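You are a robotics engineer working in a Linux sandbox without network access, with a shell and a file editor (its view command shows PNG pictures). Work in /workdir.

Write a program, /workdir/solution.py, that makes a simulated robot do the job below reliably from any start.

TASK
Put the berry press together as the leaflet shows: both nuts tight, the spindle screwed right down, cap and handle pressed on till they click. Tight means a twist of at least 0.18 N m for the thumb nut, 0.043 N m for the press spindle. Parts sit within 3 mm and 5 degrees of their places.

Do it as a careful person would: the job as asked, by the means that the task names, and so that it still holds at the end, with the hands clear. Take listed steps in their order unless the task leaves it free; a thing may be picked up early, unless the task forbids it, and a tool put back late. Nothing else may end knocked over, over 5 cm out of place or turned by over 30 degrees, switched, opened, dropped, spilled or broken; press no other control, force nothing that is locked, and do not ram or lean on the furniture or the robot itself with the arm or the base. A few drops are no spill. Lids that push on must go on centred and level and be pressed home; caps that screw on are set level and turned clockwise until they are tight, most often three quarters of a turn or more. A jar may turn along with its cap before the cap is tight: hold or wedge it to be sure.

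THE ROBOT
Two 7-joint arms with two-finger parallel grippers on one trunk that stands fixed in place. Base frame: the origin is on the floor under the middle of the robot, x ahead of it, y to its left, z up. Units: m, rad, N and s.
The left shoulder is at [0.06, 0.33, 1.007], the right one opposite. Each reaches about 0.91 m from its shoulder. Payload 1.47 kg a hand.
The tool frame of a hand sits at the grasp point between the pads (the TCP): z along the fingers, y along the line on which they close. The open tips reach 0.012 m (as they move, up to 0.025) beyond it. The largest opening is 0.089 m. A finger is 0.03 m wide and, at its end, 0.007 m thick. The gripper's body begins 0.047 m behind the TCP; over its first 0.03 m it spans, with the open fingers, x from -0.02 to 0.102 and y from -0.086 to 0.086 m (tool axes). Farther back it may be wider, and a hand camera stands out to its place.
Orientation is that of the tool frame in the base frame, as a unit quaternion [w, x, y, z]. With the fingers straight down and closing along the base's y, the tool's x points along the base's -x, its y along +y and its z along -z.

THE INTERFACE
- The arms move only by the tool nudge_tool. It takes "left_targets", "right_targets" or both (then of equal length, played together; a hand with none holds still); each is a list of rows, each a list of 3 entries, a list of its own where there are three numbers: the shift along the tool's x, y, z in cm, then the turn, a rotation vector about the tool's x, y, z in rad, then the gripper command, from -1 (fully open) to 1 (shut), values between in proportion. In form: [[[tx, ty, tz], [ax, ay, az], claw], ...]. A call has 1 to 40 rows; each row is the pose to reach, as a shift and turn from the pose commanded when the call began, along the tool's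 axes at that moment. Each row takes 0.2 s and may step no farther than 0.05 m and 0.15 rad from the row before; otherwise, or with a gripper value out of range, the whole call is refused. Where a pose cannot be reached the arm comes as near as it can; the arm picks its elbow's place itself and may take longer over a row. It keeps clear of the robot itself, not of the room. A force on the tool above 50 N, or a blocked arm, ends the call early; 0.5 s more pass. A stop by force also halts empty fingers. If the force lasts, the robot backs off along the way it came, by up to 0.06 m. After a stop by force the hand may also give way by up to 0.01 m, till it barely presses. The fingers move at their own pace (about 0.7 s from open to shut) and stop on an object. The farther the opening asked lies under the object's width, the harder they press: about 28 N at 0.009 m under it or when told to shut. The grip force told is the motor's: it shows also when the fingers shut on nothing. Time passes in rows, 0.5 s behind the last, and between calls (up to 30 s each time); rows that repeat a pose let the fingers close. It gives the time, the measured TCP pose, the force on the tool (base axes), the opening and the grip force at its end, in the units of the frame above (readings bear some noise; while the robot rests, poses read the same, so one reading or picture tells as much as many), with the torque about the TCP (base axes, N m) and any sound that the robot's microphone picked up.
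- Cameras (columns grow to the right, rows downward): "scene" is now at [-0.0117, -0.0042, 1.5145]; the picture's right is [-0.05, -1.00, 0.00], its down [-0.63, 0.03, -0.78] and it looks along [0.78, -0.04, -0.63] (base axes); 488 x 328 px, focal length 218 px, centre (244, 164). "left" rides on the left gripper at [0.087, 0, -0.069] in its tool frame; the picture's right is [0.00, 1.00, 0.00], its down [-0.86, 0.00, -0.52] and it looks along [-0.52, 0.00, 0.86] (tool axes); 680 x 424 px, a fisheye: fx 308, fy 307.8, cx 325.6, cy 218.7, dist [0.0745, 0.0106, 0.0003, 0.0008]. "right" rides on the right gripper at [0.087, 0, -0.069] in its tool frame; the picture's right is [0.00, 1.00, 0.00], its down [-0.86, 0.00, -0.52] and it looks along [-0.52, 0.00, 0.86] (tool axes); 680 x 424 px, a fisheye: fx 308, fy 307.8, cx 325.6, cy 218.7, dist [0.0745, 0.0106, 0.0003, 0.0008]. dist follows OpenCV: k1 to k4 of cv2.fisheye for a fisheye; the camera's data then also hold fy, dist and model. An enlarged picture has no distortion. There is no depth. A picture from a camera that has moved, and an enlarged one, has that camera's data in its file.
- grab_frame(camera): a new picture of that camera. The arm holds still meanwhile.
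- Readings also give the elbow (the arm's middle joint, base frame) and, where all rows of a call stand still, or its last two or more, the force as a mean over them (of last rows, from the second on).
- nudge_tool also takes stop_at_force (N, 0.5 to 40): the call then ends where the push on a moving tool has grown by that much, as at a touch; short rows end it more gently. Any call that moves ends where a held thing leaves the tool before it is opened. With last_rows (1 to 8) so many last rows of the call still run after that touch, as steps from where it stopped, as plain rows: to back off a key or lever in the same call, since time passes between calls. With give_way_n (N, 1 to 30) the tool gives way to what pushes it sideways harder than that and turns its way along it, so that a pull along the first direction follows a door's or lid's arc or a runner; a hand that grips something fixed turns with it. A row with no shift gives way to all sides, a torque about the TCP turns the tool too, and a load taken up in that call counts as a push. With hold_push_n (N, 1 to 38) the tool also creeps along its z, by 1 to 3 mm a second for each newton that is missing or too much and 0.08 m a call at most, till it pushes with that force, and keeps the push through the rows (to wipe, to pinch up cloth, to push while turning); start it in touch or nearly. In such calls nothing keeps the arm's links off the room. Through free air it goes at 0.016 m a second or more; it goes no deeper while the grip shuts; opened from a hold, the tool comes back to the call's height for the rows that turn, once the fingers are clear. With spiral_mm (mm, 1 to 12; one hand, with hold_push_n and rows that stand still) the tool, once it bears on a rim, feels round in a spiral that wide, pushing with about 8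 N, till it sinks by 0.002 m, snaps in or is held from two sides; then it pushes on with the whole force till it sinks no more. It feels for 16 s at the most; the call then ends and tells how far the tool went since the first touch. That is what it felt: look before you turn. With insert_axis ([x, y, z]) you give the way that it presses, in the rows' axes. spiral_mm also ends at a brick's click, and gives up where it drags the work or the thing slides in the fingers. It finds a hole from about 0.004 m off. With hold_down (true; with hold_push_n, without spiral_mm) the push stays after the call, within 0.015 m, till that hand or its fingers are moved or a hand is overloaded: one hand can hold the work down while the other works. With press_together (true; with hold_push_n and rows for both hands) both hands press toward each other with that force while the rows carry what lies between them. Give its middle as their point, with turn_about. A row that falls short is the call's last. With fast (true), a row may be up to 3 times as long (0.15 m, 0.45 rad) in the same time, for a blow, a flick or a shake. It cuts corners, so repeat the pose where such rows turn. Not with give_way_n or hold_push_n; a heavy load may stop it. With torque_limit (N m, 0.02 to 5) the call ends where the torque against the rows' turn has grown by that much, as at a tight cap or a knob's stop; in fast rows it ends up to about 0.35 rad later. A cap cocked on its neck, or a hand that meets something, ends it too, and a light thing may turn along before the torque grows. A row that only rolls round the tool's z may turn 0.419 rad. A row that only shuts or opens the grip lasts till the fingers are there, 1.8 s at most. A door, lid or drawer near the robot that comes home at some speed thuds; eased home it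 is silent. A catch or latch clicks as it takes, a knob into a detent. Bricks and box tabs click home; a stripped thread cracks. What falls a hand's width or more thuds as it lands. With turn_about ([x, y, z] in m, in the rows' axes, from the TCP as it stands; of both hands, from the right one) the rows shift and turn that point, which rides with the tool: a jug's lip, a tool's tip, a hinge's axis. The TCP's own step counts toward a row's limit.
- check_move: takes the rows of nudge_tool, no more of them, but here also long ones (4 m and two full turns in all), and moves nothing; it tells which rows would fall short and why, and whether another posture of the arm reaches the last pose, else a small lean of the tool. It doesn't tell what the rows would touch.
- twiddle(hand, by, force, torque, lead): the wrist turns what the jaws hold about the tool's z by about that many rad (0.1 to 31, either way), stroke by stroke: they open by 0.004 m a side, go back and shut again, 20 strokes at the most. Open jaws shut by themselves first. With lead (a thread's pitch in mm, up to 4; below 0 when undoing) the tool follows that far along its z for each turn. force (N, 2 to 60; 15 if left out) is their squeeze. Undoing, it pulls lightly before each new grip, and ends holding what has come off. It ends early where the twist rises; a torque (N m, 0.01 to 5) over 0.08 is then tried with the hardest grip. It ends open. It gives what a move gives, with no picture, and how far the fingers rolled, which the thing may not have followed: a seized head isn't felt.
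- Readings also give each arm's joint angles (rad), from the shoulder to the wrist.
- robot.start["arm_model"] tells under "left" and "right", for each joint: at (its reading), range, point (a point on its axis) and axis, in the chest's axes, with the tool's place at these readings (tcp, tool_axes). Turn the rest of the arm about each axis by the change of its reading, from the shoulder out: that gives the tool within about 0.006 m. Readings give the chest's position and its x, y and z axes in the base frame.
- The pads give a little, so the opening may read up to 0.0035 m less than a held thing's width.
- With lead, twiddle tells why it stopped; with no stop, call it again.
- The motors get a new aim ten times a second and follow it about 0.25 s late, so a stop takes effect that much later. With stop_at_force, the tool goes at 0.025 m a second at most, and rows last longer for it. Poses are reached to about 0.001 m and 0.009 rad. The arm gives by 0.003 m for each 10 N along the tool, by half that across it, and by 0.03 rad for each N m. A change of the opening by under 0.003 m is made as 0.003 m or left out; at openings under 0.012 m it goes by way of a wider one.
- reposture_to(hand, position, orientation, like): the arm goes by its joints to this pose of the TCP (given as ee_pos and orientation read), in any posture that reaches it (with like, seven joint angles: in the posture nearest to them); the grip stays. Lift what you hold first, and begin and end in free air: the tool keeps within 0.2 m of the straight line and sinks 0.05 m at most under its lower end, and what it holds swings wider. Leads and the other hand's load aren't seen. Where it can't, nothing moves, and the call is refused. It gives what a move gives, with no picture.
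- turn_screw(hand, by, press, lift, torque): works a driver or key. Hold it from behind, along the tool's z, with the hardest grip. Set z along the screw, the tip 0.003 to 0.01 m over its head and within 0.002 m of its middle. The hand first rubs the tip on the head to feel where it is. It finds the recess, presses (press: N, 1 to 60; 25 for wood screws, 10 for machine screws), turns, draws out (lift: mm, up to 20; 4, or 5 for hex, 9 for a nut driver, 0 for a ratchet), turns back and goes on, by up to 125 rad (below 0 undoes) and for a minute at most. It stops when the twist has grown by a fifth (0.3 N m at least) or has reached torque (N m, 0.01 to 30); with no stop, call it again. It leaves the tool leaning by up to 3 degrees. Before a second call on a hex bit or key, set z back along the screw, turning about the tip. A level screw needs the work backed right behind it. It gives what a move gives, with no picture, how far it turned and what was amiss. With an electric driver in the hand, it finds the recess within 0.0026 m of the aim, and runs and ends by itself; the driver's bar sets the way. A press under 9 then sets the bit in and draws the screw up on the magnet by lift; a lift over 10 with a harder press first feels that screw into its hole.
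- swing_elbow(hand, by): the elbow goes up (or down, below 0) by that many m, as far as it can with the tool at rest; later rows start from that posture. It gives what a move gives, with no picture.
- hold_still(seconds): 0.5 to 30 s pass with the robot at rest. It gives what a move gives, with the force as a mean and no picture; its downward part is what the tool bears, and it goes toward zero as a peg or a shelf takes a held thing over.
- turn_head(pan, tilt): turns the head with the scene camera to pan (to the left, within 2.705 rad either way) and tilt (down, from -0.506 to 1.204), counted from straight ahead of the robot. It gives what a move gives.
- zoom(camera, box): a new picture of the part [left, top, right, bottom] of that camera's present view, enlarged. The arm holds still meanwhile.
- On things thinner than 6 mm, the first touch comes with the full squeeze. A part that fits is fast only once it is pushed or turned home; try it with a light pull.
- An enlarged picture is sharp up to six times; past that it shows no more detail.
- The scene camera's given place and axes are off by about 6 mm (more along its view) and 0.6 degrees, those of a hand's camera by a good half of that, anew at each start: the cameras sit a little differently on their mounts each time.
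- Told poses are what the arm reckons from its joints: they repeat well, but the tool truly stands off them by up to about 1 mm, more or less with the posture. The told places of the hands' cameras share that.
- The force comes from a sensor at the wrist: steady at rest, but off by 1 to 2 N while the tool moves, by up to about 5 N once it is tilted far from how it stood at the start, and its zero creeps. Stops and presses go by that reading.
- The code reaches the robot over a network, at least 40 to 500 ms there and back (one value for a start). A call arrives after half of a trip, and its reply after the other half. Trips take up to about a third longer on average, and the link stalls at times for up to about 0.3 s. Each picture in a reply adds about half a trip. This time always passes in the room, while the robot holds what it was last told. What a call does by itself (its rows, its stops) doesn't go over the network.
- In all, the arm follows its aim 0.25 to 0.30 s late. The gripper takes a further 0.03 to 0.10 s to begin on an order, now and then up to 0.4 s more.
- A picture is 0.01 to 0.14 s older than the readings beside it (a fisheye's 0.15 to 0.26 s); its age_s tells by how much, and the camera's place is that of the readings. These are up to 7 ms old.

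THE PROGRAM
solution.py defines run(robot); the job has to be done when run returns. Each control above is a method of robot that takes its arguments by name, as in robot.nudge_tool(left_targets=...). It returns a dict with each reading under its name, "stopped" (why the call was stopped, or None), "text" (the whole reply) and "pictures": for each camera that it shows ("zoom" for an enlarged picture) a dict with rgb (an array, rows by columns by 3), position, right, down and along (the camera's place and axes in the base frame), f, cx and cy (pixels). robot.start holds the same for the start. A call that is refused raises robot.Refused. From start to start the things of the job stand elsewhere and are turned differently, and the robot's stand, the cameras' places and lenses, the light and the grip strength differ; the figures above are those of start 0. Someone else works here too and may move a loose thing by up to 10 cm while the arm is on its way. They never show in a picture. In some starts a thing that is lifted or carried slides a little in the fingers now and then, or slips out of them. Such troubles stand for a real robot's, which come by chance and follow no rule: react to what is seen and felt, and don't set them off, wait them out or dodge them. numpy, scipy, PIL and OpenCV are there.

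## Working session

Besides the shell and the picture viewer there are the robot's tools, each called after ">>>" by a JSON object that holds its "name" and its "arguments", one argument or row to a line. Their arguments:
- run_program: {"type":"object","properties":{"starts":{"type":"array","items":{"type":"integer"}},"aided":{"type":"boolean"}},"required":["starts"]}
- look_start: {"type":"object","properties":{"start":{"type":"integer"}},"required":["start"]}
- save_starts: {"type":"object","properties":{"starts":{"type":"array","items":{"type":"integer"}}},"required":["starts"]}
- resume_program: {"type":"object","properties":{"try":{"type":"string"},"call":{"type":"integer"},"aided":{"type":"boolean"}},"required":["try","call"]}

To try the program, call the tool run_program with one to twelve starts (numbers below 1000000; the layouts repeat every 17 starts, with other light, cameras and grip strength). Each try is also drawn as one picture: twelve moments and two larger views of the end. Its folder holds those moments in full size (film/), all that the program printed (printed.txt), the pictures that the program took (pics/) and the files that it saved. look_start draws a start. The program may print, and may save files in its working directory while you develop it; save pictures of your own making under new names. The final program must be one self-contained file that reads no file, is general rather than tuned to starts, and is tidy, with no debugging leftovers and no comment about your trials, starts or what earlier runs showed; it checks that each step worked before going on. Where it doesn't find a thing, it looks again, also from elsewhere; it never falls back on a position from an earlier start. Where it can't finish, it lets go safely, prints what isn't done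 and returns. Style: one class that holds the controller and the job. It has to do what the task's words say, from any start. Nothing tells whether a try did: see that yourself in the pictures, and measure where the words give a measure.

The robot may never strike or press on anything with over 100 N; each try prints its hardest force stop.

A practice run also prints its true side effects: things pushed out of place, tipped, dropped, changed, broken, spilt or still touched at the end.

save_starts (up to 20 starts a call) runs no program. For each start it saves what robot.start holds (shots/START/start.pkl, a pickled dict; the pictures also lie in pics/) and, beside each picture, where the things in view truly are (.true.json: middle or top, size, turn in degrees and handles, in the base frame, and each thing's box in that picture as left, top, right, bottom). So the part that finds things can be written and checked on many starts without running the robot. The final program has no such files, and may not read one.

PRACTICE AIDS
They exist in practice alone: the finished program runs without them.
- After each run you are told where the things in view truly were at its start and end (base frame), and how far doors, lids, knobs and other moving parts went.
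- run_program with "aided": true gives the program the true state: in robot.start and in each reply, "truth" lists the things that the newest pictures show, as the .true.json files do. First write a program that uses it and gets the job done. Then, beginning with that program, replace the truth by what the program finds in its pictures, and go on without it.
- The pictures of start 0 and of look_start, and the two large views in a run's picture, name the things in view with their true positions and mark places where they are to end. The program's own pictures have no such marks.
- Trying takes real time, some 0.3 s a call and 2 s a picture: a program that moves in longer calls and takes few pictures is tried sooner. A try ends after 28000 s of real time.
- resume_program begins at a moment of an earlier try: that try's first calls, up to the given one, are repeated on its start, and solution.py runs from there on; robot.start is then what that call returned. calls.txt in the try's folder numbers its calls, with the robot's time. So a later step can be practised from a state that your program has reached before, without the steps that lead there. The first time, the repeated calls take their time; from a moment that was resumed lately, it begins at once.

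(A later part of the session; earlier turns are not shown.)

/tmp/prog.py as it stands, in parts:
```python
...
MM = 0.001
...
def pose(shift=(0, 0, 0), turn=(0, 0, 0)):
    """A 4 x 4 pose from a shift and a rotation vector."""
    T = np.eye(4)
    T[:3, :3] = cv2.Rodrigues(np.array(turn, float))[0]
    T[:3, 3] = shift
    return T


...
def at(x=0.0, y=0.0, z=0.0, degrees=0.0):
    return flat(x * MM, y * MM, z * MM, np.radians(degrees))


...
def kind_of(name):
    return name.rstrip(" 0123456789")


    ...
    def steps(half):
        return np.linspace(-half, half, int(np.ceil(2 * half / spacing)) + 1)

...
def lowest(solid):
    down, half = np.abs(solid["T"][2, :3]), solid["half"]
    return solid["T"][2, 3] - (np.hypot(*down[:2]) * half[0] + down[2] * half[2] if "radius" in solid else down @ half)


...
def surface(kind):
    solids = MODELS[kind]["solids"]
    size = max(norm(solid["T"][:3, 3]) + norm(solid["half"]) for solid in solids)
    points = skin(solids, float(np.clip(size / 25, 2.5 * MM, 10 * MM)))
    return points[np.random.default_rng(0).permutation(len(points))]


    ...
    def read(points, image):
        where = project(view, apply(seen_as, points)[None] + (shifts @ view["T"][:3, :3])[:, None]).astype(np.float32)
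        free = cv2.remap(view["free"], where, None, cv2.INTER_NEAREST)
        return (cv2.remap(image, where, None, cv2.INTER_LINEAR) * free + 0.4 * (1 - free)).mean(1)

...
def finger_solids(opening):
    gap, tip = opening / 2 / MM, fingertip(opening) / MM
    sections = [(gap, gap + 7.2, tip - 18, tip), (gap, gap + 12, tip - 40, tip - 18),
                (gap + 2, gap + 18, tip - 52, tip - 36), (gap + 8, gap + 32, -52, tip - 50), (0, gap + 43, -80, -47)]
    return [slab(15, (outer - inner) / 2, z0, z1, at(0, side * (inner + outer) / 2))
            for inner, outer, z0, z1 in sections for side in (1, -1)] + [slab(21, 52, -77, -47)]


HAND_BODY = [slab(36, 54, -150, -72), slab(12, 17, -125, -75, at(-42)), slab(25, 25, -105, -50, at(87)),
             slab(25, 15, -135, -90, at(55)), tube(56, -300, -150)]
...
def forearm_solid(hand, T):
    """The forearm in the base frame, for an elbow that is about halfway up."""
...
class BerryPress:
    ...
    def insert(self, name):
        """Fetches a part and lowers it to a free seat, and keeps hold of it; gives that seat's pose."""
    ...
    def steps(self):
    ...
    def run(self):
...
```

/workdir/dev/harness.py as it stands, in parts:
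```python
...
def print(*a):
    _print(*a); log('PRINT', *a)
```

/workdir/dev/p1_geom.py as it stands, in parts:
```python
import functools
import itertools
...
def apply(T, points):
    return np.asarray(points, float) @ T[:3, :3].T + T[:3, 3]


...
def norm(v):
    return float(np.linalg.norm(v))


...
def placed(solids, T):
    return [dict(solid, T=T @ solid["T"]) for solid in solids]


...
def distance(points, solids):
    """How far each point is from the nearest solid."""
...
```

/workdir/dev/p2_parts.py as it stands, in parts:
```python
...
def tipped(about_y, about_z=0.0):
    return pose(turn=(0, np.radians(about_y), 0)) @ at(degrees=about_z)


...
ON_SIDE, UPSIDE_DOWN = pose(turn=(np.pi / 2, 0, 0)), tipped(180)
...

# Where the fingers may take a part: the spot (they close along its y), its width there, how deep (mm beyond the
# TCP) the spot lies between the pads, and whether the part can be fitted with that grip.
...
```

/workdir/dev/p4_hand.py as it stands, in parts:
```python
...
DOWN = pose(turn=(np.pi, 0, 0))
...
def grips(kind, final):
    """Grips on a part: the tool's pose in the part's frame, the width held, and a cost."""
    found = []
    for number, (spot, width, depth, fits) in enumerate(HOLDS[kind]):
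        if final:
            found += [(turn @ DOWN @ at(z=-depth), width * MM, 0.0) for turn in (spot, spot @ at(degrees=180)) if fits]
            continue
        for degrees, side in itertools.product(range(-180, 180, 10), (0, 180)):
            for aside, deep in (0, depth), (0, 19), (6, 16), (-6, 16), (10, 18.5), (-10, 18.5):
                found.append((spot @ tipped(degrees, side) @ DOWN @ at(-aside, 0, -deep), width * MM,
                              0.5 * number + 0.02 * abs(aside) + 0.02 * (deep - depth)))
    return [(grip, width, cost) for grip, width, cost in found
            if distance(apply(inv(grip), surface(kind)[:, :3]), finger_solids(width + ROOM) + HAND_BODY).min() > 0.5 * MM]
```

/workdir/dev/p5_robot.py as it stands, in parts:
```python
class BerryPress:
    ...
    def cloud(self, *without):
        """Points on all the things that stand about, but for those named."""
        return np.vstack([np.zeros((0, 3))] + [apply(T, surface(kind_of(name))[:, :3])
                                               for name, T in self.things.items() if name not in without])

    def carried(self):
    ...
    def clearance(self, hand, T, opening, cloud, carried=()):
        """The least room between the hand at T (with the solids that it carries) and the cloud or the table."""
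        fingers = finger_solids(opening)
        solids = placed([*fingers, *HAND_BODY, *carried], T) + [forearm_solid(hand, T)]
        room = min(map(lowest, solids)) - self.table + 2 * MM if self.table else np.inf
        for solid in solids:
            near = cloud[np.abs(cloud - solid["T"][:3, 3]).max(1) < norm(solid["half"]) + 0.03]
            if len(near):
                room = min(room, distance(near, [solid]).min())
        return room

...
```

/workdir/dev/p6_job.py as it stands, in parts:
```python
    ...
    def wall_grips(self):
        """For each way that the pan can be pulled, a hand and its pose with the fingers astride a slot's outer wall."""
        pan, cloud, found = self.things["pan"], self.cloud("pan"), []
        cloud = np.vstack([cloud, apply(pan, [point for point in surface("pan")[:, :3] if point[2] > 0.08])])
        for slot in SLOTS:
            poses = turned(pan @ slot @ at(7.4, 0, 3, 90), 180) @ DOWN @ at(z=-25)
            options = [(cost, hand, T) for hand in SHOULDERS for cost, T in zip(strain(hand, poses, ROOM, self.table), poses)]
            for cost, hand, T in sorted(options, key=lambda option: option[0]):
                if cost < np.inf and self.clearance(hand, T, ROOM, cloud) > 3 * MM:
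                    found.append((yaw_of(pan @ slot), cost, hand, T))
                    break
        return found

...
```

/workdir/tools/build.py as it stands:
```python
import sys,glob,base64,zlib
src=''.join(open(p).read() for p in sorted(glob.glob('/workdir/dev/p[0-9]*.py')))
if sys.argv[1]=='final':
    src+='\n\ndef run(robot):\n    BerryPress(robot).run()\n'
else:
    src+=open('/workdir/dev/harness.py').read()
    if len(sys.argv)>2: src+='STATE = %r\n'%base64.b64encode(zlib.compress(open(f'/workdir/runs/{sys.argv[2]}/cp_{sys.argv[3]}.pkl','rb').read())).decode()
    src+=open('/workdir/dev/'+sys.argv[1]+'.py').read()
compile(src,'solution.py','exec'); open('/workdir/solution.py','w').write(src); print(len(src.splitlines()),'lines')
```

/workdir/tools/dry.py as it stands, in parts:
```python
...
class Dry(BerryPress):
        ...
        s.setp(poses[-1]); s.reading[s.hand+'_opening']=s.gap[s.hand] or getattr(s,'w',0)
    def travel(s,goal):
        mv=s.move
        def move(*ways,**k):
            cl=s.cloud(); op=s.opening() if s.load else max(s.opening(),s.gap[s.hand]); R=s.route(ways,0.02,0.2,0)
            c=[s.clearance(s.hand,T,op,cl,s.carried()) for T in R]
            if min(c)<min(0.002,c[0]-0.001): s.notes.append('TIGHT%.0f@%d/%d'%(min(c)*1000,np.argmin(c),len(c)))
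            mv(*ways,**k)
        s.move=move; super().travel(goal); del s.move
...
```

```bash
cd /workdir; python3 - <<'EOF'
s=open('dev/p2_parts.py').read()
a=s.index("# Where the fingers may take a part")
s=s[:a]+'''# Where the fingers may take a part: the spot (they close along its y), its width there, and how deep (mm beyond the
# TCP) the spot lies between the pads. A part is fitted by its first spot, with the fingers leaning by up to LEANS degrees.
HOLDS = dict(sieve=[(at(z=33.6), 16, 19), (at(z=6.5), 22, 18)],
             stave=[(at(z=87, degrees=90), 10, 15), (at(z=78), 34, 12)],
             hoop=[(at(0, 53.2, 26) @ pose(turn=(-0.18, 0, 0)), 5.6, 19)],
             ram=[(at(z=88), 32.6, 12), (at(z=45), 32.6, 12)],
             cap=[(at(z=6), 39.1, 19.3)],
             yoke=[(at(z=12), 40, 14.5), (at(42, 0, 10), 23.6, 16), (at(68, 0, 10), 23.6, 16)],
             nut=[(at(z=11), 28, 17.5)],
             spindle=[(at(z=55), 25, 18), (at(z=30), 11.5, 18), (at(z=36) @ ON_SIDE, 72.1, 12)],
             handle=[(at(z=8), 24, 18.5)])
LEANS = dict(sieve=20, stave=20, ram=20, yoke=20)
'''
open('dev/p2_parts.py','w').write(s)
s=open('dev/p4_hand.py').read()
a=s.index("    for number, (spot, width, depth, fits)"); b=s.index("    return [(grip, width, cost) for grip")
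s=s[:a]+'''    for number, (spot, width, depth) in enumerate(HOLDS[kind][:1] if final else HOLDS[kind]):
        most = LEANS.get(kind, 0) if final else 180
        offsets = [(0, depth)] if final else [(0, depth), (0, 19), (6, 16), (-6, 16), (10, 18.5), (-10, 18.5)]
        for degrees, side, (aside, deep) in itertools.product(range(-most, most + 1, 10), (0, 180), offsets):
            found.append((spot @ tipped(degrees, side) @ DOWN @ at(-aside, 0, -deep), width * MM,
                          0.5 * number + 0.02 * abs(aside) + 0.02 * (deep - depth) + 0.02 * abs(degrees) * final))
'''+s[b:]
open('dev/p4_hand.py','w').write(s)
EOF
cd tools; export OMP_NUM_THREADS=1 OPENBLAS_NUM_THREADS=1; cat > /tmp/t.py <<'EOF'
import sys; sys.path.insert(0,'/workdir/tools')
from dry import *
import cProfile,pstats
del Dry.travel
b=Dry(4)
def go():
    for words,step in b.steps(): step()
cProfile.run('go()','/tmp/prof'); print(' '.join(b.notes)); pstats.Stats('/tmp/prof').sort_stats('cumtime').print_stats(22)
EOF
python3 /tmp/t.py | cut -c1-300 | grep -v '^$'
```

```text
spindle:r2 pull l [-47. -65.] sieve:r10 s4:l0 s3:l0 s2:l0 s1:l0 s8:l0 s7:l0 s6:l0 s5:l20 hoop:l10 ram:l0 cap:l0 yoke:r30 yoke:r0 nut1:r0 nut2:r0 spindle:r2 spindle:r62 spindle:r0 handle:r0
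Tue Dec 29 22:48:47 2026    /tmp/prof
         7894219 function calls (7887191 primitive calls) in 89.865 seconds
   Ordered by: cumulative time
   List reduced from 293 to 22 due to restriction <22>
   ncalls  tottime  percall  cumtime  percall filename:lineno(function)
        1    0.000    0.000   89.867   89.867 {built-in method builtins.exec}
        1    0.000    0.000   89.867   89.867 <string>:1(<module>)
        1    0.000    0.000   89.867   89.867 /tmp/t.py:6(go)
       17    0.000    0.000   84.854    4.991 /tmp/prog.py:1510(put_in)
       17    0.002    0.000   84.846    4.991 /tmp/prog.py:1483(insert)
     3950    8.854    0.002   80.623    0.020 /tmp/prog.py:844(clearance)
       44    0.099    0.002   75.734    1.721 /tmp/prog.py:855(travel)
   421685   71.225    0.000   71.225    0.000 {method 'reduce' of 'numpy.ufunc' objects}
   131383    0.061    0.000   70.192    0.001 {method 'max' of 'numpy.ndarray' objects}
       18    0.000    0.000   50.492    2.805 /workdir/tools/dry.py:28(lower_into)
       25    0.003    0.000   31.024    1.241 /tmp/prog.py:1257(take)
        3    0.000    0.000   28.458    9.486 /workdir/tools/dry.py:31(screw_on)
        8    0.000    0.000   27.141    3.393 /tmp/prog.py:1516(put_stave_in)
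        5    0.000    0.000   20.897    4.179 /tmp/prog.py:1346(carry)
       21    0.001    0.000   19.250    0.917 /workdir/tools/dry.py:22(grip)
       21    0.001    0.000   19.249    0.917 /tmp/prog.py:1267(grip)
        3    0.001    0.000   19.125    6.375 /tmp/prog.py:1355(stage)
       46    0.053    0.001   10.823    0.235 /tmp/prog.py:1229(plans)
        4    0.000    0.000   10.683    2.671 /tmp/prog.py:1324(deliver)
        2    0.000    0.000    9.309    4.655 /workdir/tools/dry.py:30(press_on)
      116    0.002    0.000    5.078    0.044 /tmp/prog.py:1240(easiest)
```

```bash
cd /workdir; python3 - <<'EOF'
s=open('dev/p5_robot.py').read()
s=s.replace('''        """Points on all the things that stand about, but for those named."""
        return np.vstack([np.zeros((0, 3))] + [apply(T, surface(kind_of(name))[:, :3])
                                               for name, T in self.things.items() if name not in without])
''','''        """Points on all the things that stand about, but for those named; the lowest first."""
        points = np.vstack([np.zeros((0, 3))] + [apply(T, surface(kind_of(name))[:, :3])
                                                 for name, T in self.things.items() if name not in without])
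        return points[np.argsort(points[:, 2])]
''')
old=s[s.index("        fingers = finger_solids(opening)\n"):s.index("    def travel")]
new='''        room = np.inf
        for solid in placed([*finger_solids(opening), *HAND_BODY, *carried], T) + [forearm_solid(hand, T)]:
            bottom = lowest(solid)
            near = cloud[bisect.bisect(cloud[:, 2], bottom - 0.03):]
            near = near[(near - solid["T"][:3, 3]) ** 2 @ np.ones(3) < (norm(solid["half"]) + 0.03) ** 2]
            room = min(room, bottom - (self.table or 0) + 2 * MM, distance(near, [solid]).min() if len(near) else room)
        return room

'''
s=s.replace(old,new)
open('dev/p5_robot.py','w').write(s)
s=open('dev/p1_geom.py').read()
s=s.replace("import functools","import bisect\nimport functools")
open('dev/p1_geom.py','w').write(s)
s=open('dev/p6_job.py').read()
s=s.replace('''        pan, cloud, found = self.things["pan"], self.cloud("pan"), []
        cloud = np.vstack([cloud, apply(pan, [point for point in surface("pan")[:, :3] if point[2] > 0.08])])
''','''        pan, cloud, found = self.things["pan"], self.cloud(), []
        cloud = cloud[cloud[:, 2] > pan[2, 3] + 0.08]
''')
open('dev/p6_job.py','w').write(s)
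EOF
cd tools; export OMP_NUM_THREADS=1 OPENBLAS_NUM_THREADS=1; (timeout 500 python3 dry.py 0 1 2 3 4 5 6 7 8 > /tmp/a.txt 2>&1 &  timeout 500 python3 dry.py 9 10 11 12 13 14 15 16 > /tmp/b.txt 2>&1; wait); cat /tmp/a.txt /tmp/b.txt
```

```text
0 t11 short 0 sieve:r0 pull r [-124.  -40.] sieve:r0 hoop:l10 ram:l0 cap:l0 yoke:r10 nut1:r10 nut1:r0 nut2:r0 nut2:l0 spindle:r15 spindle:r42 spindle:r0 handle:r0
1 t9 short 0 pull l [-49.  10.] sieve:r10 hoop:l10 ram:l0 cap:r0 yoke:r0 nut1:r0 nut2:r0 spindle:r8 spindle:r22 spindle:r0 handle:r0
2 t6 short 0 pull l [-98.  21.] sieve:r0 hoop:l10 ram:l0 cap:r0 yoke:r0 nut1:r0 nut2:r0 nut2:l0 spindle:r62 spindle:r0 handle:r0
3 t8 short 0 pull r [-38. -12.] sieve:l0 hoop:l10 ram:l0 cap:l0 yoke:r0 nut1:r0 nut2:r0 nut2:l0 spindle:l2 spindle:r62 spindle:r0 handle:r0
4 t10 short 0 spindle:r2 pull l [-47. -65.] sieve:r10 s5:l20 hoop:l10 ram:l0 cap:l0 yoke:r30 yoke:r0 nut1:r0 nut2:r0 spindle:r2 spindle:r62 spindle:r0 handle:r0
5 t8 short 0 pull l [-98.  21.] sieve:r10 TIGHT2@28/32 s6:l20 s5:l20 hoop:l10 ram:l0 cap:r0 yoke:r0 nut1:r0 nut2:r0 spindle:r8 spindle:r22 spindle:r0 handle:r0
6 t5 short 0 pull l [ -8. -18.] sieve:r0 s5:l20 hoop:l10 ram:l0 cap:r0 yoke:r0 nut1:r0 nut2:r0 spindle:r62 spindle:r0 handle:r0
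7 t7 short 0 pull l [-29.   9.] sieve:r0 hoop:l10 ram:l0 cap:r0 yoke:r0 nut1:r0 nut2:r0 spindle:r8 spindle:r22 spindle:r0 handle:r0
8 t8 short 0 pull l [-18.   8.] sieve:r0 TIGHT2@28/32 hoop:l10 ram:l0 cap:r0 yoke:r0 nut1:r0 nut2:r0 spindle:r8 spindle:r22 spindle:r0 handle:r0
9 t12 short 0 pull r [-40.  45.] pull l [-4. -9.] sieve:r10 sieve:r0 s8:l20 hoop:l10 ram:l0 cap:l0 yoke:r0 nut1:r0 nut2:r0 nut2:l0 spindle:r8 spindle:r22 spindle:l0 handle:l0
10 t10 short 0 hoop:l10 pull l [-74. -67.] pull r [-9. 29.] sieve:r0 s1:l20 hoop:l10 ram:l0 cap:l0 yoke:r20 yoke:r0 nut1:r0 nut2:r0 nut2:l0 spindle:r62 spindle:r0 handle:r0
11 t7 short 0 pull r [-57. -19.] sieve:r20 hoop:l10 ram:l0 cap:r0 yoke:r0 nut1:r0 nut2:r30 nut2:l0 spindle:r22 spindle:r0 handle:r0
12 t6 short 0 pull l [-119.   53.] sieve:r0 s2:l20 s1:l20 hoop:l10 ram:l0 cap:r0 yoke:r0 nut1:r0 nut2:r0 nut2:l0 spindle:r0 handle:r0
13 t9 short 0 pull r [-152.  -49.] sieve:r0 hoop:l10 ram:l0 cap:r0 yoke:r0 nut1:r0 nut2:r0 spindle:r2 spindle:l62 TIGHT1@2/40 spindle:r0 handle:r0
14 t9 short 13 pull l [-40.  45.] pull l [ -4. -40.] sieve:r0 s3:l50 s2:l50 s4:l10 s1:l10 s1:l20 hoop:l10 ram:l10 cap:r0 yoke:r30 yoke:r0 nut1:r20 nut1:r0 nut2:r0 nut2:l0 spindle:r15 spindle:r32 spindle:r0 handle:r0
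15 t5 short 0 sieve:r0 hoop:l10 ram:l0 cap:l0 yoke:r0 nut1:r0 nut2:r0 spindle:r62 spindle:r0 handle:r0
16 t7 short 0 pull l [-57.  19.] sieve:r10 hoop:l10 ram:l0 cap:l0 yoke:r0 nut1:r0 nut2:r0 spindle:r8 spindle:r22 spindle:r0 handle:r0
```

```bash
cd /workdir; python3 tools/build.py e11
```

```text
1716 lines
```

>>> {"name": "run_program", "arguments": {
  "starts": [35,38,48,63]
}}

```text
start 35: the program crashed; ended at 0 s after 0 calls; force stops 0; side effects: none; picture: runs/019_start35/film.png
truly, at the start (base frame, m): press pan middle [0.606, -0.025, 0.851], turned -82.0 degrees; spout sieve middle [0.783, -0.235, 0.76], turned 136.0 degrees; oak stave middle [0.638, 0.322, 0.793], turned -72.0 degrees; oak stave middle [0.654, 0.272, 0.793], turned -72.0 degrees; oak stave middle [0.67, 0.223, 0.793], turned -72.0 degrees; oak stave middle [0.686, 0.173, 0.793], turned -72.0 degrees; oak stave middle [0.695, 0.34, 0.793], turned -72.0 degrees; oak stave middle [0.711, 0.29, 0.793], turned -72.0 degrees; oak stave middle [0.727, 0.241, 0.793], turned -72.0 degrees; oak stave middle [0.743, 0.191, 0.793], turned -72.0 degrees; basket hoop middle [0.508, 0.204, 0.754], turned -85.0 degrees; press ram middle [0.531, 0.469, 0.791], turned -126.0 degrees; press yoke middle [0.685, -0.3, 0.753], turned -90.0 degrees; thrust cap middle [0.431, -0.325, 0.746], turned 106.0 degrees; thumb nut middle [0.521, -0.414, 0.748], turned 98.0 degrees; thumb nut middle [0.561, -0.336, 0.748], turned -101.0 degrees
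truly, at the end (base frame, m): press pan middle [0.606, -0.025, 0.851], turned -82.0 degrees; spout sieve middle [0.783, -0.235, 0.76], turned 136.0 degrees; oak stave middle [0.638, 0.322, 0.793], turned -72.0 degrees; oak stave middle [0.654, 0.272, 0.793], turned -72.0 degrees; oak stave middle [0.67, 0.223, 0.793], turned -72.0 degrees; oak stave middle [0.686, 0.173, 0.793], turned -72.0 degrees; oak stave middle [0.695, 0.34, 0.793], turned -72.0 degrees; oak stave middle [0.711, 0.29, 0.793], turned -72.0 degrees; oak stave middle [0.727, 0.241, 0.793], turned -72.0 degrees; oak stave middle [0.743, 0.191, 0.793], turned -72.0 degrees; basket hoop middle [0.508, 0.204, 0.754], turned -85.0 degrees; press ram middle [0.531, 0.469, 0.791], turned -126.0 degrees; press yoke middle [0.685, -0.3, 0.753], turned -90.0 degrees; thrust cap middle [0.431, -0.325, 0.746], turned 106.0 degrees; thumb nut middle [0.521, -0.414, 0.748], turned 98.0 degrees; thumb nut middle [0.561, -0.336, 0.748], turned -101.0 degrees
Traceback (most recent call last):
  File "solution.py", line 1707, in run
    log('=====', words)
    ~~~^^^^^^^^^^^^^^^^
  File "solution.py", line 1639, in log
    print(*a, file=LOG, flush=True)
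    ~~~~~^^^^^^^^^^^^^^^^^^^^^^^^^^
TypeError: print() got an unexpected keyword argument 'file'

Traceback (most recent call last):
  File "solution.py", line 1707, in run
    log('=====', words)
    ~~~^^^^^^^^^^^^^^^^
  File "solution.py", line 1639, in log
    print(*a, file=LOG, flush=True)
    ~~~~~^^^^^^^^^^^^^^^^^^^^^^^^^^
TypeError: print() got an unexpected keyword argument 'file'

During handling of the above exception, another exception occurred:

Traceback (most recent call last):
  File "solution.py", line 1715, in run
    print(traceback.format_exc()[-600:]); log(traceback.format_exc())
    ~~~~~^^^^^^^^^^^^^^^^^^^^^^^^^^^^^^^
  File "solution.py", line 1700, in print
    _print(*a); log('PRINT', *a)
                ~~~^^^^^^^^^^^^^
  File "solution.py", line 1639, in log
    print(*a, file=LOG, flush=True)
    ~~~~~^^^^^^^^^^^^^^^^^^^^^^^^^^
TypeError: print() got an unexpected keyword argument 'file'

start 38: the program crashed; ended at 0 s after 0 calls; force stops 0; side effects: none; picture: runs/019_start38/film.png
truly, at the start (base frame, m): press pan middle [0.58, 0.037, 0.851], turned -2.0 degrees; spout sieve middle [0.8, -0.37, 0.76], turned 168.0 degrees; oak stave middle [0.634, 0.417, 0.793], turned -75.0 degrees; oak stave middle [0.648, 0.367, 0.793], turned -75.0 degrees; oak stave middle [0.661, 0.316, 0.793], turned -75.0 degrees; oak stave middle [0.675, 0.266, 0.793], turned -75.0 degrees; oak stave middle [0.692, 0.432, 0.793], turned -75.0 degrees; oak stave middle [0.706, 0.382, 0.793], turned -75.0 degrees; oak stave middle [0.719, 0.332, 0.793], turned -75.0 degrees; oak stave middle [0.733, 0.282, 0.793], turned -75.0 degrees; basket hoop middle [0.496, 0.296, 0.754], turned 74.0 degrees; press ram middle [0.505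, 0.482, 0.791], turned 15.0 degrees; press yoke middle [0.878, -0.299, 0.753], turned -12.0 degrees; thrust cap middle [0.446, -0.181, 0.746], turned -73.0 degrees; thumb nut middle [0.741, -0.211, 0.748], turned 126.0 degrees; thumb nut middle [0.655, -0.279, 0.748], turned 172.0 degrees
truly, at the end (base frame, m): press pan middle [0.58, 0.037, 0.851], turned -2.0 degrees; spout sieve middle [0.8, -0.37, 0.76], turned 168.0 degrees; oak stave middle [0.634, 0.417, 0.793], turned -75.0 degrees; oak stave middle [0.648, 0.367, 0.793], turned -75.0 degrees; oak stave middle [0.661, 0.316, 0.793], turned -75.0 degrees; oak stave middle [0.675, 0.266, 0.793], turned -75.0 degrees; oak stave middle [0.692, 0.432, 0.793], turned -75.0 degrees; oak stave middle [0.706, 0.382, 0.793], turned -75.0 degrees; oak stave middle [0.719, 0.332, 0.793], turned -75.0 degrees; oak stave middle [0.733, 0.282, 0.793], turned -75.0 degrees; basket hoop middle [0.496, 0.296, 0.754], turned 74.0 degrees; press ram middle [0.505, 0.482, 0.791], turned 15.0 degrees; press yoke middle [0.878, -0.299, 0.753], turned -12.0 degrees; thrust cap middle [0.446, -0.181, 0.746], turned -73.0 degrees; thumb nut middle [0.741, -0.211, 0.748], turned 126.0 degrees; thumb nut middle [0.655, -0.279, 0.748], turned 172.0 degrees
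Traceback (most recent call last):
  File "solution.py", line 1707, in run
    log('=====', words)
    ~~~^^^^^^^^^^^^^^^^
  File "solution.py", line 1639, in log
    print(*a, file=LOG, flush=True)
    ~~~~~^^^^^^^^^^^^^^^^^^^^^^^^^^
TypeError: print() got an unexpected keyword argument 'file'

Traceback (most recent call last):
  File "solution.py", line 1707, in run
    log('=====', words)
    ~~~^^^^^^^^^^^^^^^^
  File "solution.py", line 1639, in log
    print(*a, file=LOG, flush=True)
    ~~~~~^^^^^^^^^^^^^^^^^^^^^^^^^^
TypeError: print() got an unexpected keyword argument 'file'

During handling of the above exception, another exception occurred:

Traceback (most recent call last):
  File "solution.py", line 1715, in run
    print(traceback.format_exc()[-600:]); log(traceback.format_exc())
    ~~~~~^^^^^^^^^^^^^^^^^^^^^^^^^^^^^^^
  File "solution.py", line 1700, in print
    _print(*a); log('PRINT', *a)
                ~~~^^^^^^^^^^^^^
  File "solution.py", line 1639, in log
    print(*a, file=LOG, flush=True)
    ~~~~~^^^^^^^^^^^^^^^^^^^^^^^^^^
TypeError: print() got an unexpected keyword argument 'file'

start 48: the program crashed; ended at 0 s after 0 calls; force stops 0; side effects: none; picture: runs/019_start48/film.png
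truly, at the start (base frame, m): press pan middle [0.615, 0.042, 0.851], turned 6.0 degrees; spout sieve middle [0.505, -0.102, 0.76], turned -161.0 degrees; oak stave middle [0.713, 0.371, 0.793], turned -95.0 degrees; oak stave middle [0.708, 0.319, 0.793], turned -95.0 degrees; oak stave middle [0.704, 0.267, 0.793], turned -95.0 degrees; oak stave middle [0.699, 0.215, 0.793], turned -95.0 degrees; oak stave middle [0.772, 0.366, 0.793], turned -95.0 degrees; oak stave middle [0.768, 0.314, 0.793], turned -95.0 degrees; oak stave middle [0.764, 0.262, 0.793], turned -95.0 degrees; oak stave middle [0.759, 0.21, 0.793], turned -95.0 degrees; basket hoop middle [0.548, 0.34, 0.754], turned -124.0 degrees; press ram middle [0.762, 0.503, 0.791], turned 178.0 degrees; press yoke middle [0.914, -0.234, 0.753], turned -7.0 degrees; thrust cap middle [0.546, -0.199, 0.746], turned 99.0 degrees; thumb nut middle [0.797, -0.151, 0.748], turned -83.0 degrees; thumb nut middle [0.627, -0.253, 0.748], turned -25.0 degrees
truly, at the end (base frame, m): press pan middle [0.615, 0.042, 0.851], turned 6.0 degrees; spout sieve middle [0.505, -0.102, 0.76], turned -161.0 degrees; oak stave middle [0.713, 0.371, 0.793], turned -95.0 degrees; oak stave middle [0.708, 0.319, 0.793], turned -95.0 degrees; oak stave middle [0.704, 0.267, 0.793], turned -95.0 degrees; oak stave middle [0.699, 0.215, 0.793], turned -95.0 degrees; oak stave middle [0.772, 0.366, 0.793], turned -95.0 degrees; oak stave middle [0.768, 0.314, 0.793], turned -95.0 degrees; oak stave middle [0.764, 0.262, 0.793], turned -95.0 degrees; oak stave middle [0.759, 0.21, 0.793], turned -95.0 degrees; basket hoop middle [0.548, 0.34, 0.754], turned -124.0 degrees; press ram middle [0.762, 0.503, 0.791], turned 178.0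 degrees; press yoke middle [0.914, -0.234, 0.753], turned -7.0 degrees; thrust cap middle [0.546, -0.199, 0.746], turned 99.0 degrees; thumb nut middle [0.797, -0.151, 0.748], turned -83.0 degrees; thumb nut middle [0.627, -0.253, 0.748], turned -25.0 degrees
Traceback (most recent call last):
  File "solution.py", line 1707, in run
    log('=====', words)
    ~~~^^^^^^^^^^^^^^^^
  File "solution.py", line 1639, in log
    print(*a, file=LOG, flush=True)
    ~~~~~^^^^^^^^^^^^^^^^^^^^^^^^^^
TypeError: print() got an unexpected keyword argument 'file'

Traceback (most recent call last):
  File "solution.py", line 1707, in run
    log('=====', words)
    ~~~^^^^^^^^^^^^^^^^
  File "solution.py", line 1639, in log
    print(*a, file=LOG, flush=True)
    ~~~~~^^^^^^^^^^^^^^^^^^^^^^^^^^
TypeError: print() got an unexpected keyword argument 'file'

During handling of the above exception, another exception occurred:

Traceback (most recent call last):
  File "solution.py", line 1715, in run
    print(traceback.format_exc()[-600:]); log(traceback.format_exc())
    ~~~~~^^^^^^^^^^^^^^^^^^^^^^^^^^^^^^^
  File "solution.py", line 1700, in print
    _print(*a); log('PRINT', *a)
                ~~~^^^^^^^^^^^^^
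  File "solution.py", line 1639, in log
    print(*a, file=LOG, flush=True)
    ~~~~~^^^^^^^^^^^^^^^^^^^^^^^^^^
TypeError: print() got an unexpected keyword argument 'file'

start 63: the program crashed; ended at 0 s after 0 calls; force stops 0; side effects: none; picture: runs/019_start63/film.png
truly, at the start (base frame, m): press pan middle [0.691, -0.044, 0.851], turned -92.0 degrees; spout sieve middle [0.494, -0.381, 0.76], turned 32.0 degrees; oak stave middle [0.737, 0.343, 0.793], turned -116.0 degrees; oak stave middle [0.714, 0.297, 0.793], turned -116.0 degrees; oak stave middle [0.691, 0.25, 0.793], turned -116.0 degrees; oak stave middle [0.668, 0.203, 0.793], turned -116.0 degrees; oak stave middle [0.79, 0.317, 0.793], turned -116.0 degrees; oak stave middle [0.768, 0.27, 0.793], turned -116.0 degrees; oak stave middle [0.745, 0.224, 0.793], turned -116.0 degrees; oak stave middle [0.722, 0.177, 0.793], turned -116.0 degrees; basket hoop middle [0.494, 0.207, 0.754], turned 159.0 degrees; press ram middle [0.679, 0.489, 0.791], turned 78.0 degrees; press yoke middle [0.709, -0.424, 0.753], turned -91.0 degrees; thrust cap middle [0.486, -0.262, 0.746], turned 152.0 degrees; thumb nut middle [0.572, -0.266, 0.748], turned 153.0 degrees; thumb nut middle [0.573, -0.337, 0.748], turned 121.0 degrees
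truly, at the end (base frame, m): press pan middle [0.691, -0.044, 0.851], turned -92.0 degrees; spout sieve middle [0.494, -0.381, 0.76], turned 32.0 degrees; oak stave middle [0.737, 0.343, 0.793], turned -116.0 degrees; oak stave middle [0.714, 0.297, 0.793], turned -116.0 degrees; oak stave middle [0.691, 0.25, 0.793], turned -116.0 degrees; oak stave middle [0.668, 0.203, 0.793], turned -116.0 degrees; oak stave middle [0.79, 0.317, 0.793], turned -116.0 degrees; oak stave middle [0.768, 0.27, 0.793], turned -116.0 degrees; oak stave middle [0.745, 0.224, 0.793], turned -116.0 degrees; oak stave middle [0.722, 0.177, 0.793], turned -116.0 degrees; basket hoop middle [0.494, 0.207, 0.754], turned 159.0 degrees; press ram middle [0.679, 0.489, 0.791], turned 78.0 degrees; press yoke middle [0.709, -0.424, 0.753], turned -91.0 degrees; thrust cap middle [0.486, -0.262, 0.746], turned 152.0 degrees; thumb nut middle [0.572, -0.266, 0.748], turned 153.0 degrees; thumb nut middle [0.573, -0.337, 0.748], turned 121.0 degrees
Traceback (most recent call last):
  File "solution.py", line 1707, in run
    log('=====', words)
    ~~~^^^^^^^^^^^^^^^^
  File "solution.py", line 1639, in log
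    print(*a, file=LOG, flush=True)
    ~~~~~^^^^^^^^^^^^^^^^^^^^^^^^^^
TypeError: print() got an unexpected keyword argument 'file'

Traceback (most recent call last):
  File "solution.py", line 1707, in run
    log('=====', words)
    ~~~^^^^^^^^^^^^^^^^
  File "solution.py", line 1639, in log
    print(*a, file=LOG, flush=True)
    ~~~~~^^^^^^^^^^^^^^^^^^^^^^^^^^
TypeError: print() got an unexpected keyword argument 'file'

During handling of the above exception, another exception occurred:

Traceback (most recent call last):
  File "solution.py", line 1715, in run
    print(traceback.format_exc()[-600:]); log(traceback.format_exc())
    ~~~~~^^^^^^^^^^^^^^^^^^^^^^^^^^^^^^^
  File "solution.py", line 1700, in print
    _print(*a); log('PRINT', *a)
                ~~~^^^^^^^^^^^^^
  File "solution.py", line 1639, in log
    print(*a, file=LOG, flush=True)
    ~~~~~^^^^^^^^^^^^^^^^^^^^^^^^^^
TypeError: print() got an unexpected keyword argument 'file'
```

```bash
cd /workdir; sed -i 's/    print(\*a, file=LOG, flush=True)/    _print(*a, file=LOG, flush=True)/' dev/harness.py; python3 tools/build.py e11; mkdir -p /tmp/chk; cd /tmp/chk; python3 -c "
import runpy; g=runpy.run_path('/workdir/solution.py'); g['print']('ok')"; python3 -m pyflakes /workdir/solution.py 2>&1 | head
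```

```text
1716 lines
ok
python3.13: No module named pyflakes
```

>>> {"name": "run_program", "arguments": {
  "starts": [35,38,48,63]
}}

```text
start 35: the program ran to its end; ended at 1602 s after 639 calls; force stops 0; side effects: none; picture: runs/020_start35/film.png
truly, at the start (base frame, m): press pan middle [0.606, -0.025, 0.851], turned -82.0 degrees; spout sieve middle [0.783, -0.235, 0.76], turned 136.0 degrees; oak stave middle [0.638, 0.322, 0.793], turned -72.0 degrees; oak stave middle [0.654, 0.272, 0.793], turned -72.0 degrees; oak stave middle [0.67, 0.223, 0.793], turned -72.0 degrees; oak stave middle [0.686, 0.173, 0.793], turned -72.0 degrees; oak stave middle [0.695, 0.34, 0.793], turned -72.0 degrees; oak stave middle [0.711, 0.29, 0.793], turned -72.0 degrees; oak stave middle [0.727, 0.241, 0.793], turned -72.0 degrees; oak stave middle [0.743, 0.191, 0.793], turned -72.0 degrees; basket hoop middle [0.508, 0.204, 0.754], turned -85.0 degrees; press ram middle [0.531, 0.469, 0.791], turned -126.0 degrees; press yoke middle [0.685, -0.3, 0.753], turned -90.0 degrees; thrust cap middle [0.431, -0.325, 0.746], turned 106.0 degrees; thumb nut middle [0.521, -0.414, 0.748], turned 98.0 degrees; thumb nut middle [0.561, -0.336, 0.748], turned -101.0 degrees
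truly, at the end (base frame, m): press pan middle [0.56, -0.011, 0.851], turned -81.0 degrees; spout sieve middle [0.475, -0.024, 0.804], turned 161.0 degrees; oak stave middle [0.587, 0.044, 0.839], turned -14.0 degrees; oak stave middle [0.56, -0.062, 0.839], turned -14.0 degrees; oak stave middle [0.621, 0.019, 0.839], turned -59.0 degrees; oak stave middle [0.52, 0.004, 0.839], turned -105.0 degrees; oak stave middle [0.545, 0.038, 0.839], turned 32.0 degrees; oak stave middle [0.602, -0.056, 0.839], turned 32.0 degrees; oak stave middle [0.627, -0.022, 0.839], turned 76.0 degrees; oak stave middle [0.527, -0.037, 0.839], turned 121.0 degrees; basket hoop middle [0.574, -0.01, 0.887], turned -89.0 degrees; press ram middle [0.575, -0.009, 0.863], turned 11.0 degrees; press yoke middle [0.574, -0.008, 0.943], turned -82.0 degrees; thrust cap middle [0.575, -0.009, 0.912], turned 145.0 degrees; thumb nut middle [0.559, 0.09, 0.958], turned 137.0 degrees; thumb nut middle [0.589, -0.108, 0.958], turned -94.0 degrees
Trouble: the ram has been moved
Trouble: the ram slipped out of the fingers
Trouble: the ram has been moved
Trouble: the ram has been moved
Trouble: the spindle has been moved
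Trouble: the spindle has been moved
Trouble: the spindle did not go into its place
Trouble: the spindle did not go into its place
ALL DONE
t 1602 calls 639 cpu 75

start 38: the program ran to its end; ended at 1165 s after 425 calls; force stops 0; side effects: none; picture: runs/020_start38/film.png
truly, at the start (base frame, m): press pan middle [0.58, 0.037, 0.851], turned -2.0 degrees; spout sieve middle [0.8, -0.37, 0.76], turned 168.0 degrees; oak stave middle [0.634, 0.417, 0.793], turned -75.0 degrees; oak stave middle [0.648, 0.367, 0.793], turned -75.0 degrees; oak stave middle [0.661, 0.316, 0.793], turned -75.0 degrees; oak stave middle [0.675, 0.266, 0.793], turned -75.0 degrees; oak stave middle [0.692, 0.432, 0.793], turned -75.0 degrees; oak stave middle [0.706, 0.382, 0.793], turned -75.0 degrees; oak stave middle [0.719, 0.332, 0.793], turned -75.0 degrees; oak stave middle [0.733, 0.282, 0.793], turned -75.0 degrees; basket hoop middle [0.496, 0.296, 0.754], turned 74.0 degrees; press ram middle [0.505, 0.482, 0.791], turned 15.0 degrees; press yoke middle [0.878, -0.299, 0.753], turned -12.0 degrees; thrust cap middle [0.446, -0.181, 0.746], turned -73.0 degrees; thumb nut middle [0.741, -0.211, 0.748], turned 126.0 degrees; thumb nut middle [0.655, -0.279, 0.748], turned 172.0 degrees
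truly, at the end (base frame, m): press pan middle [0.53, 0.003, 0.851], turned -4.0 degrees; spout sieve middle [0.524, -0.083, 0.804], turned -151.0 degrees; oak stave middle [0.506, -0.033, 0.839], turned -26.0 degrees; oak stave middle [0.478, 0.0, 0.839], turned -71.0 degrees; oak stave middle [0.583, 0.035, 0.839], turned -71.0 degrees; oak stave middle [0.513, 0.069, 0.839], turned 19.0 degrees; oak stave middle [0.481, 0.041, 0.839], turned -116.0 degrees; oak stave middle [0.579, -0.008, 0.839], turned -116.0 degrees; oak stave middle [0.548, -0.036, 0.839], turned -161.0 degrees; oak stave middle [0.555, 0.066, 0.839], turned -26.0 degrees; basket hoop middle [0.53, 0.016, 0.887], turned 56.0 degrees; press ram middle [0.531, 0.016, 0.863], turned -34.0 degrees; press yoke middle [0.531, 0.016, 0.943], turned -4.0 degrees; thrust cap middle [0.531, 0.016, 0.912], turned -47.0 degrees; thumb nut middle [0.431, 0.024, 0.958], turned 163.0 degrees; thumb nut middle [0.63, 0.01, 0.958], turned -137.0 degrees
Trouble: the nut 2 has been moved
ALL DONE
t 1165 calls 425 cpu 37

start 48: the program ran to its end; ended at 1537 s after 663 calls; force stops 0; side effects: none; picture: runs/020_start48/film.png
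truly, at the start (base frame, m): press pan middle [0.615, 0.042, 0.851], turned 6.0 degrees; spout sieve middle [0.505, -0.102, 0.76], turned -161.0 degrees; oak stave middle [0.713, 0.371, 0.793], turned -95.0 degrees; oak stave middle [0.708, 0.319, 0.793], turned -95.0 degrees; oak stave middle [0.704, 0.267, 0.793], turned -95.0 degrees; oak stave middle [0.699, 0.215, 0.793], turned -95.0 degrees; oak stave middle [0.772, 0.366, 0.793], turned -95.0 degrees; oak stave middle [0.768, 0.314, 0.793], turned -95.0 degrees; oak stave middle [0.764, 0.262, 0.793], turned -95.0 degrees; oak stave middle [0.759, 0.21, 0.793], turned -95.0 degrees; basket hoop middle [0.548, 0.34, 0.754], turned -124.0 degrees; press ram middle [0.762, 0.503, 0.791], turned 178.0 degrees; press yoke middle [0.914, -0.234, 0.753], turned -7.0 degrees; thrust cap middle [0.546, -0.199, 0.746], turned 99.0 degrees; thumb nut middle [0.797, -0.151, 0.748], turned -83.0 degrees; thumb nut middle [0.627, -0.253, 0.748], turned -25.0 degrees
truly, at the end (base frame, m): press pan middle [0.573, 0.047, 0.851], turned 10.0 degrees; spout sieve middle [0.588, -0.037, 0.804], turned -167.0 degrees; oak stave middle [0.542, 0.108, 0.839], turned -148.0 degrees; oak stave middle [0.524, 0.032, 0.839], turned 123.0 degrees; oak stave middle [0.559, 0.007, 0.839], turned -12.0 degrees; oak stave middle [0.617, 0.09, 0.839], turned -58.0 degrees; oak stave middle [0.6, 0.014, 0.839], turned -147.0 degrees; oak stave middle [0.624, 0.048, 0.839], turned 77.0 degrees; oak stave middle [0.518, 0.073, 0.839], turned 77.0 degrees; oak stave middle [0.583, 0.114, 0.839], turned -13.0 degrees; basket hoop middle [0.571, 0.06, 0.887], turned -158.0 degrees; press ram middle [0.57, 0.061, 0.863], turned 144.0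 degrees; press yoke middle [0.571, 0.061, 0.943], turned 10.0 degrees; thrust cap middle [0.57, 0.061, 0.912], turned 124.0 degrees; thumb nut middle [0.669, 0.077, 0.958], turned 89.0 degrees; thumb nut middle [0.472, 0.044, 0.958], turned -4.0 degrees
Trouble: the sieve has been moved
Trouble: the nut 1 has been moved
Trouble: the spindle has been moved
Trouble: no grip on the spindle suits its place
Trouble: the spindle slipped out of the fingers
Trouble: no grip on the spindle suits its place
Trouble: no grip on the spindle suits its place
Trouble: no grip on the spindle suits its place
GAVE UP at screw the spindle on
t 1537 calls 663 cpu 71

start 63: the program ran to its end; ended at 481 s after 328 calls; force stops 0; side effects: none; picture: runs/020_start63/film.png
truly, at the start (base frame, m): press pan middle [0.691, -0.044, 0.851], turned -92.0 degrees; spout sieve middle [0.494, -0.381, 0.76], turned 32.0 degrees; oak stave middle [0.737, 0.343, 0.793], turned -116.0 degrees; oak stave middle [0.714, 0.297, 0.793], turned -116.0 degrees; oak stave middle [0.691, 0.25, 0.793], turned -116.0 degrees; oak stave middle [0.668, 0.203, 0.793], turned -116.0 degrees; oak stave middle [0.79, 0.317, 0.793], turned -116.0 degrees; oak stave middle [0.768, 0.27, 0.793], turned -116.0 degrees; oak stave middle [0.745, 0.224, 0.793], turned -116.0 degrees; oak stave middle [0.722, 0.177, 0.793], turned -116.0 degrees; basket hoop middle [0.494, 0.207, 0.754], turned 159.0 degrees; press ram middle [0.679, 0.489, 0.791], turned 78.0 degrees; press yoke middle [0.709, -0.424, 0.753], turned -91.0 degrees; thrust cap middle [0.486, -0.262, 0.746], turned 152.0 degrees; thumb nut middle [0.572, -0.266, 0.748], turned 153.0 degrees; thumb nut middle [0.573,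 -0.337, 0.748], turned 121.0 degrees
truly, at the end (base frame, m): press pan middle [0.574, 0.007, 0.851], turned -91.0 degrees; spout sieve middle [0.483, -0.159, 0.75], turned 129.0 degrees; oak stave middle [0.737, 0.343, 0.793], turned -116.0 degrees; oak stave middle [0.714, 0.297, 0.793], turned -116.0 degrees; oak stave middle [0.691, 0.25, 0.793], turned -116.0 degrees; oak stave middle [0.668, 0.203, 0.793], turned -116.0 degrees; oak stave middle [0.79, 0.317, 0.793], turned -116.0 degrees; oak stave middle [0.768, 0.27, 0.793], turned -116.0 degrees; oak stave middle [0.745, 0.224, 0.793], turned -116.0 degrees; oak stave middle [0.722, 0.177, 0.793], turned -116.0 degrees; basket hoop middle [0.494, 0.207, 0.754], turned 159.0 degrees; press ram middle [0.679, 0.489, 0.791], turned 78.0 degrees; press yoke middle [0.709, -0.424, 0.753], turned -91.0 degrees; thrust cap middle [0.486, -0.262, 0.746], turned 152.0 degrees; thumb nut middle [0.572, -0.266, 0.748], turned 153.0 degrees; thumb nut middle [0.573, -0.337, 0.748], turned 121.0 degrees
Trouble: the sieve slipped out of the fingers
Trouble: no grip on the sieve suits its place
Trouble: no grip on the sieve suits its place
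Trouble: no grip on the sieve suits its place
Trouble: no grip on the sieve suits its place
Trouble: no grip on the sieve suits its place
GAVE UP at put the sieve in
t 481 calls 328 cpu 48
```

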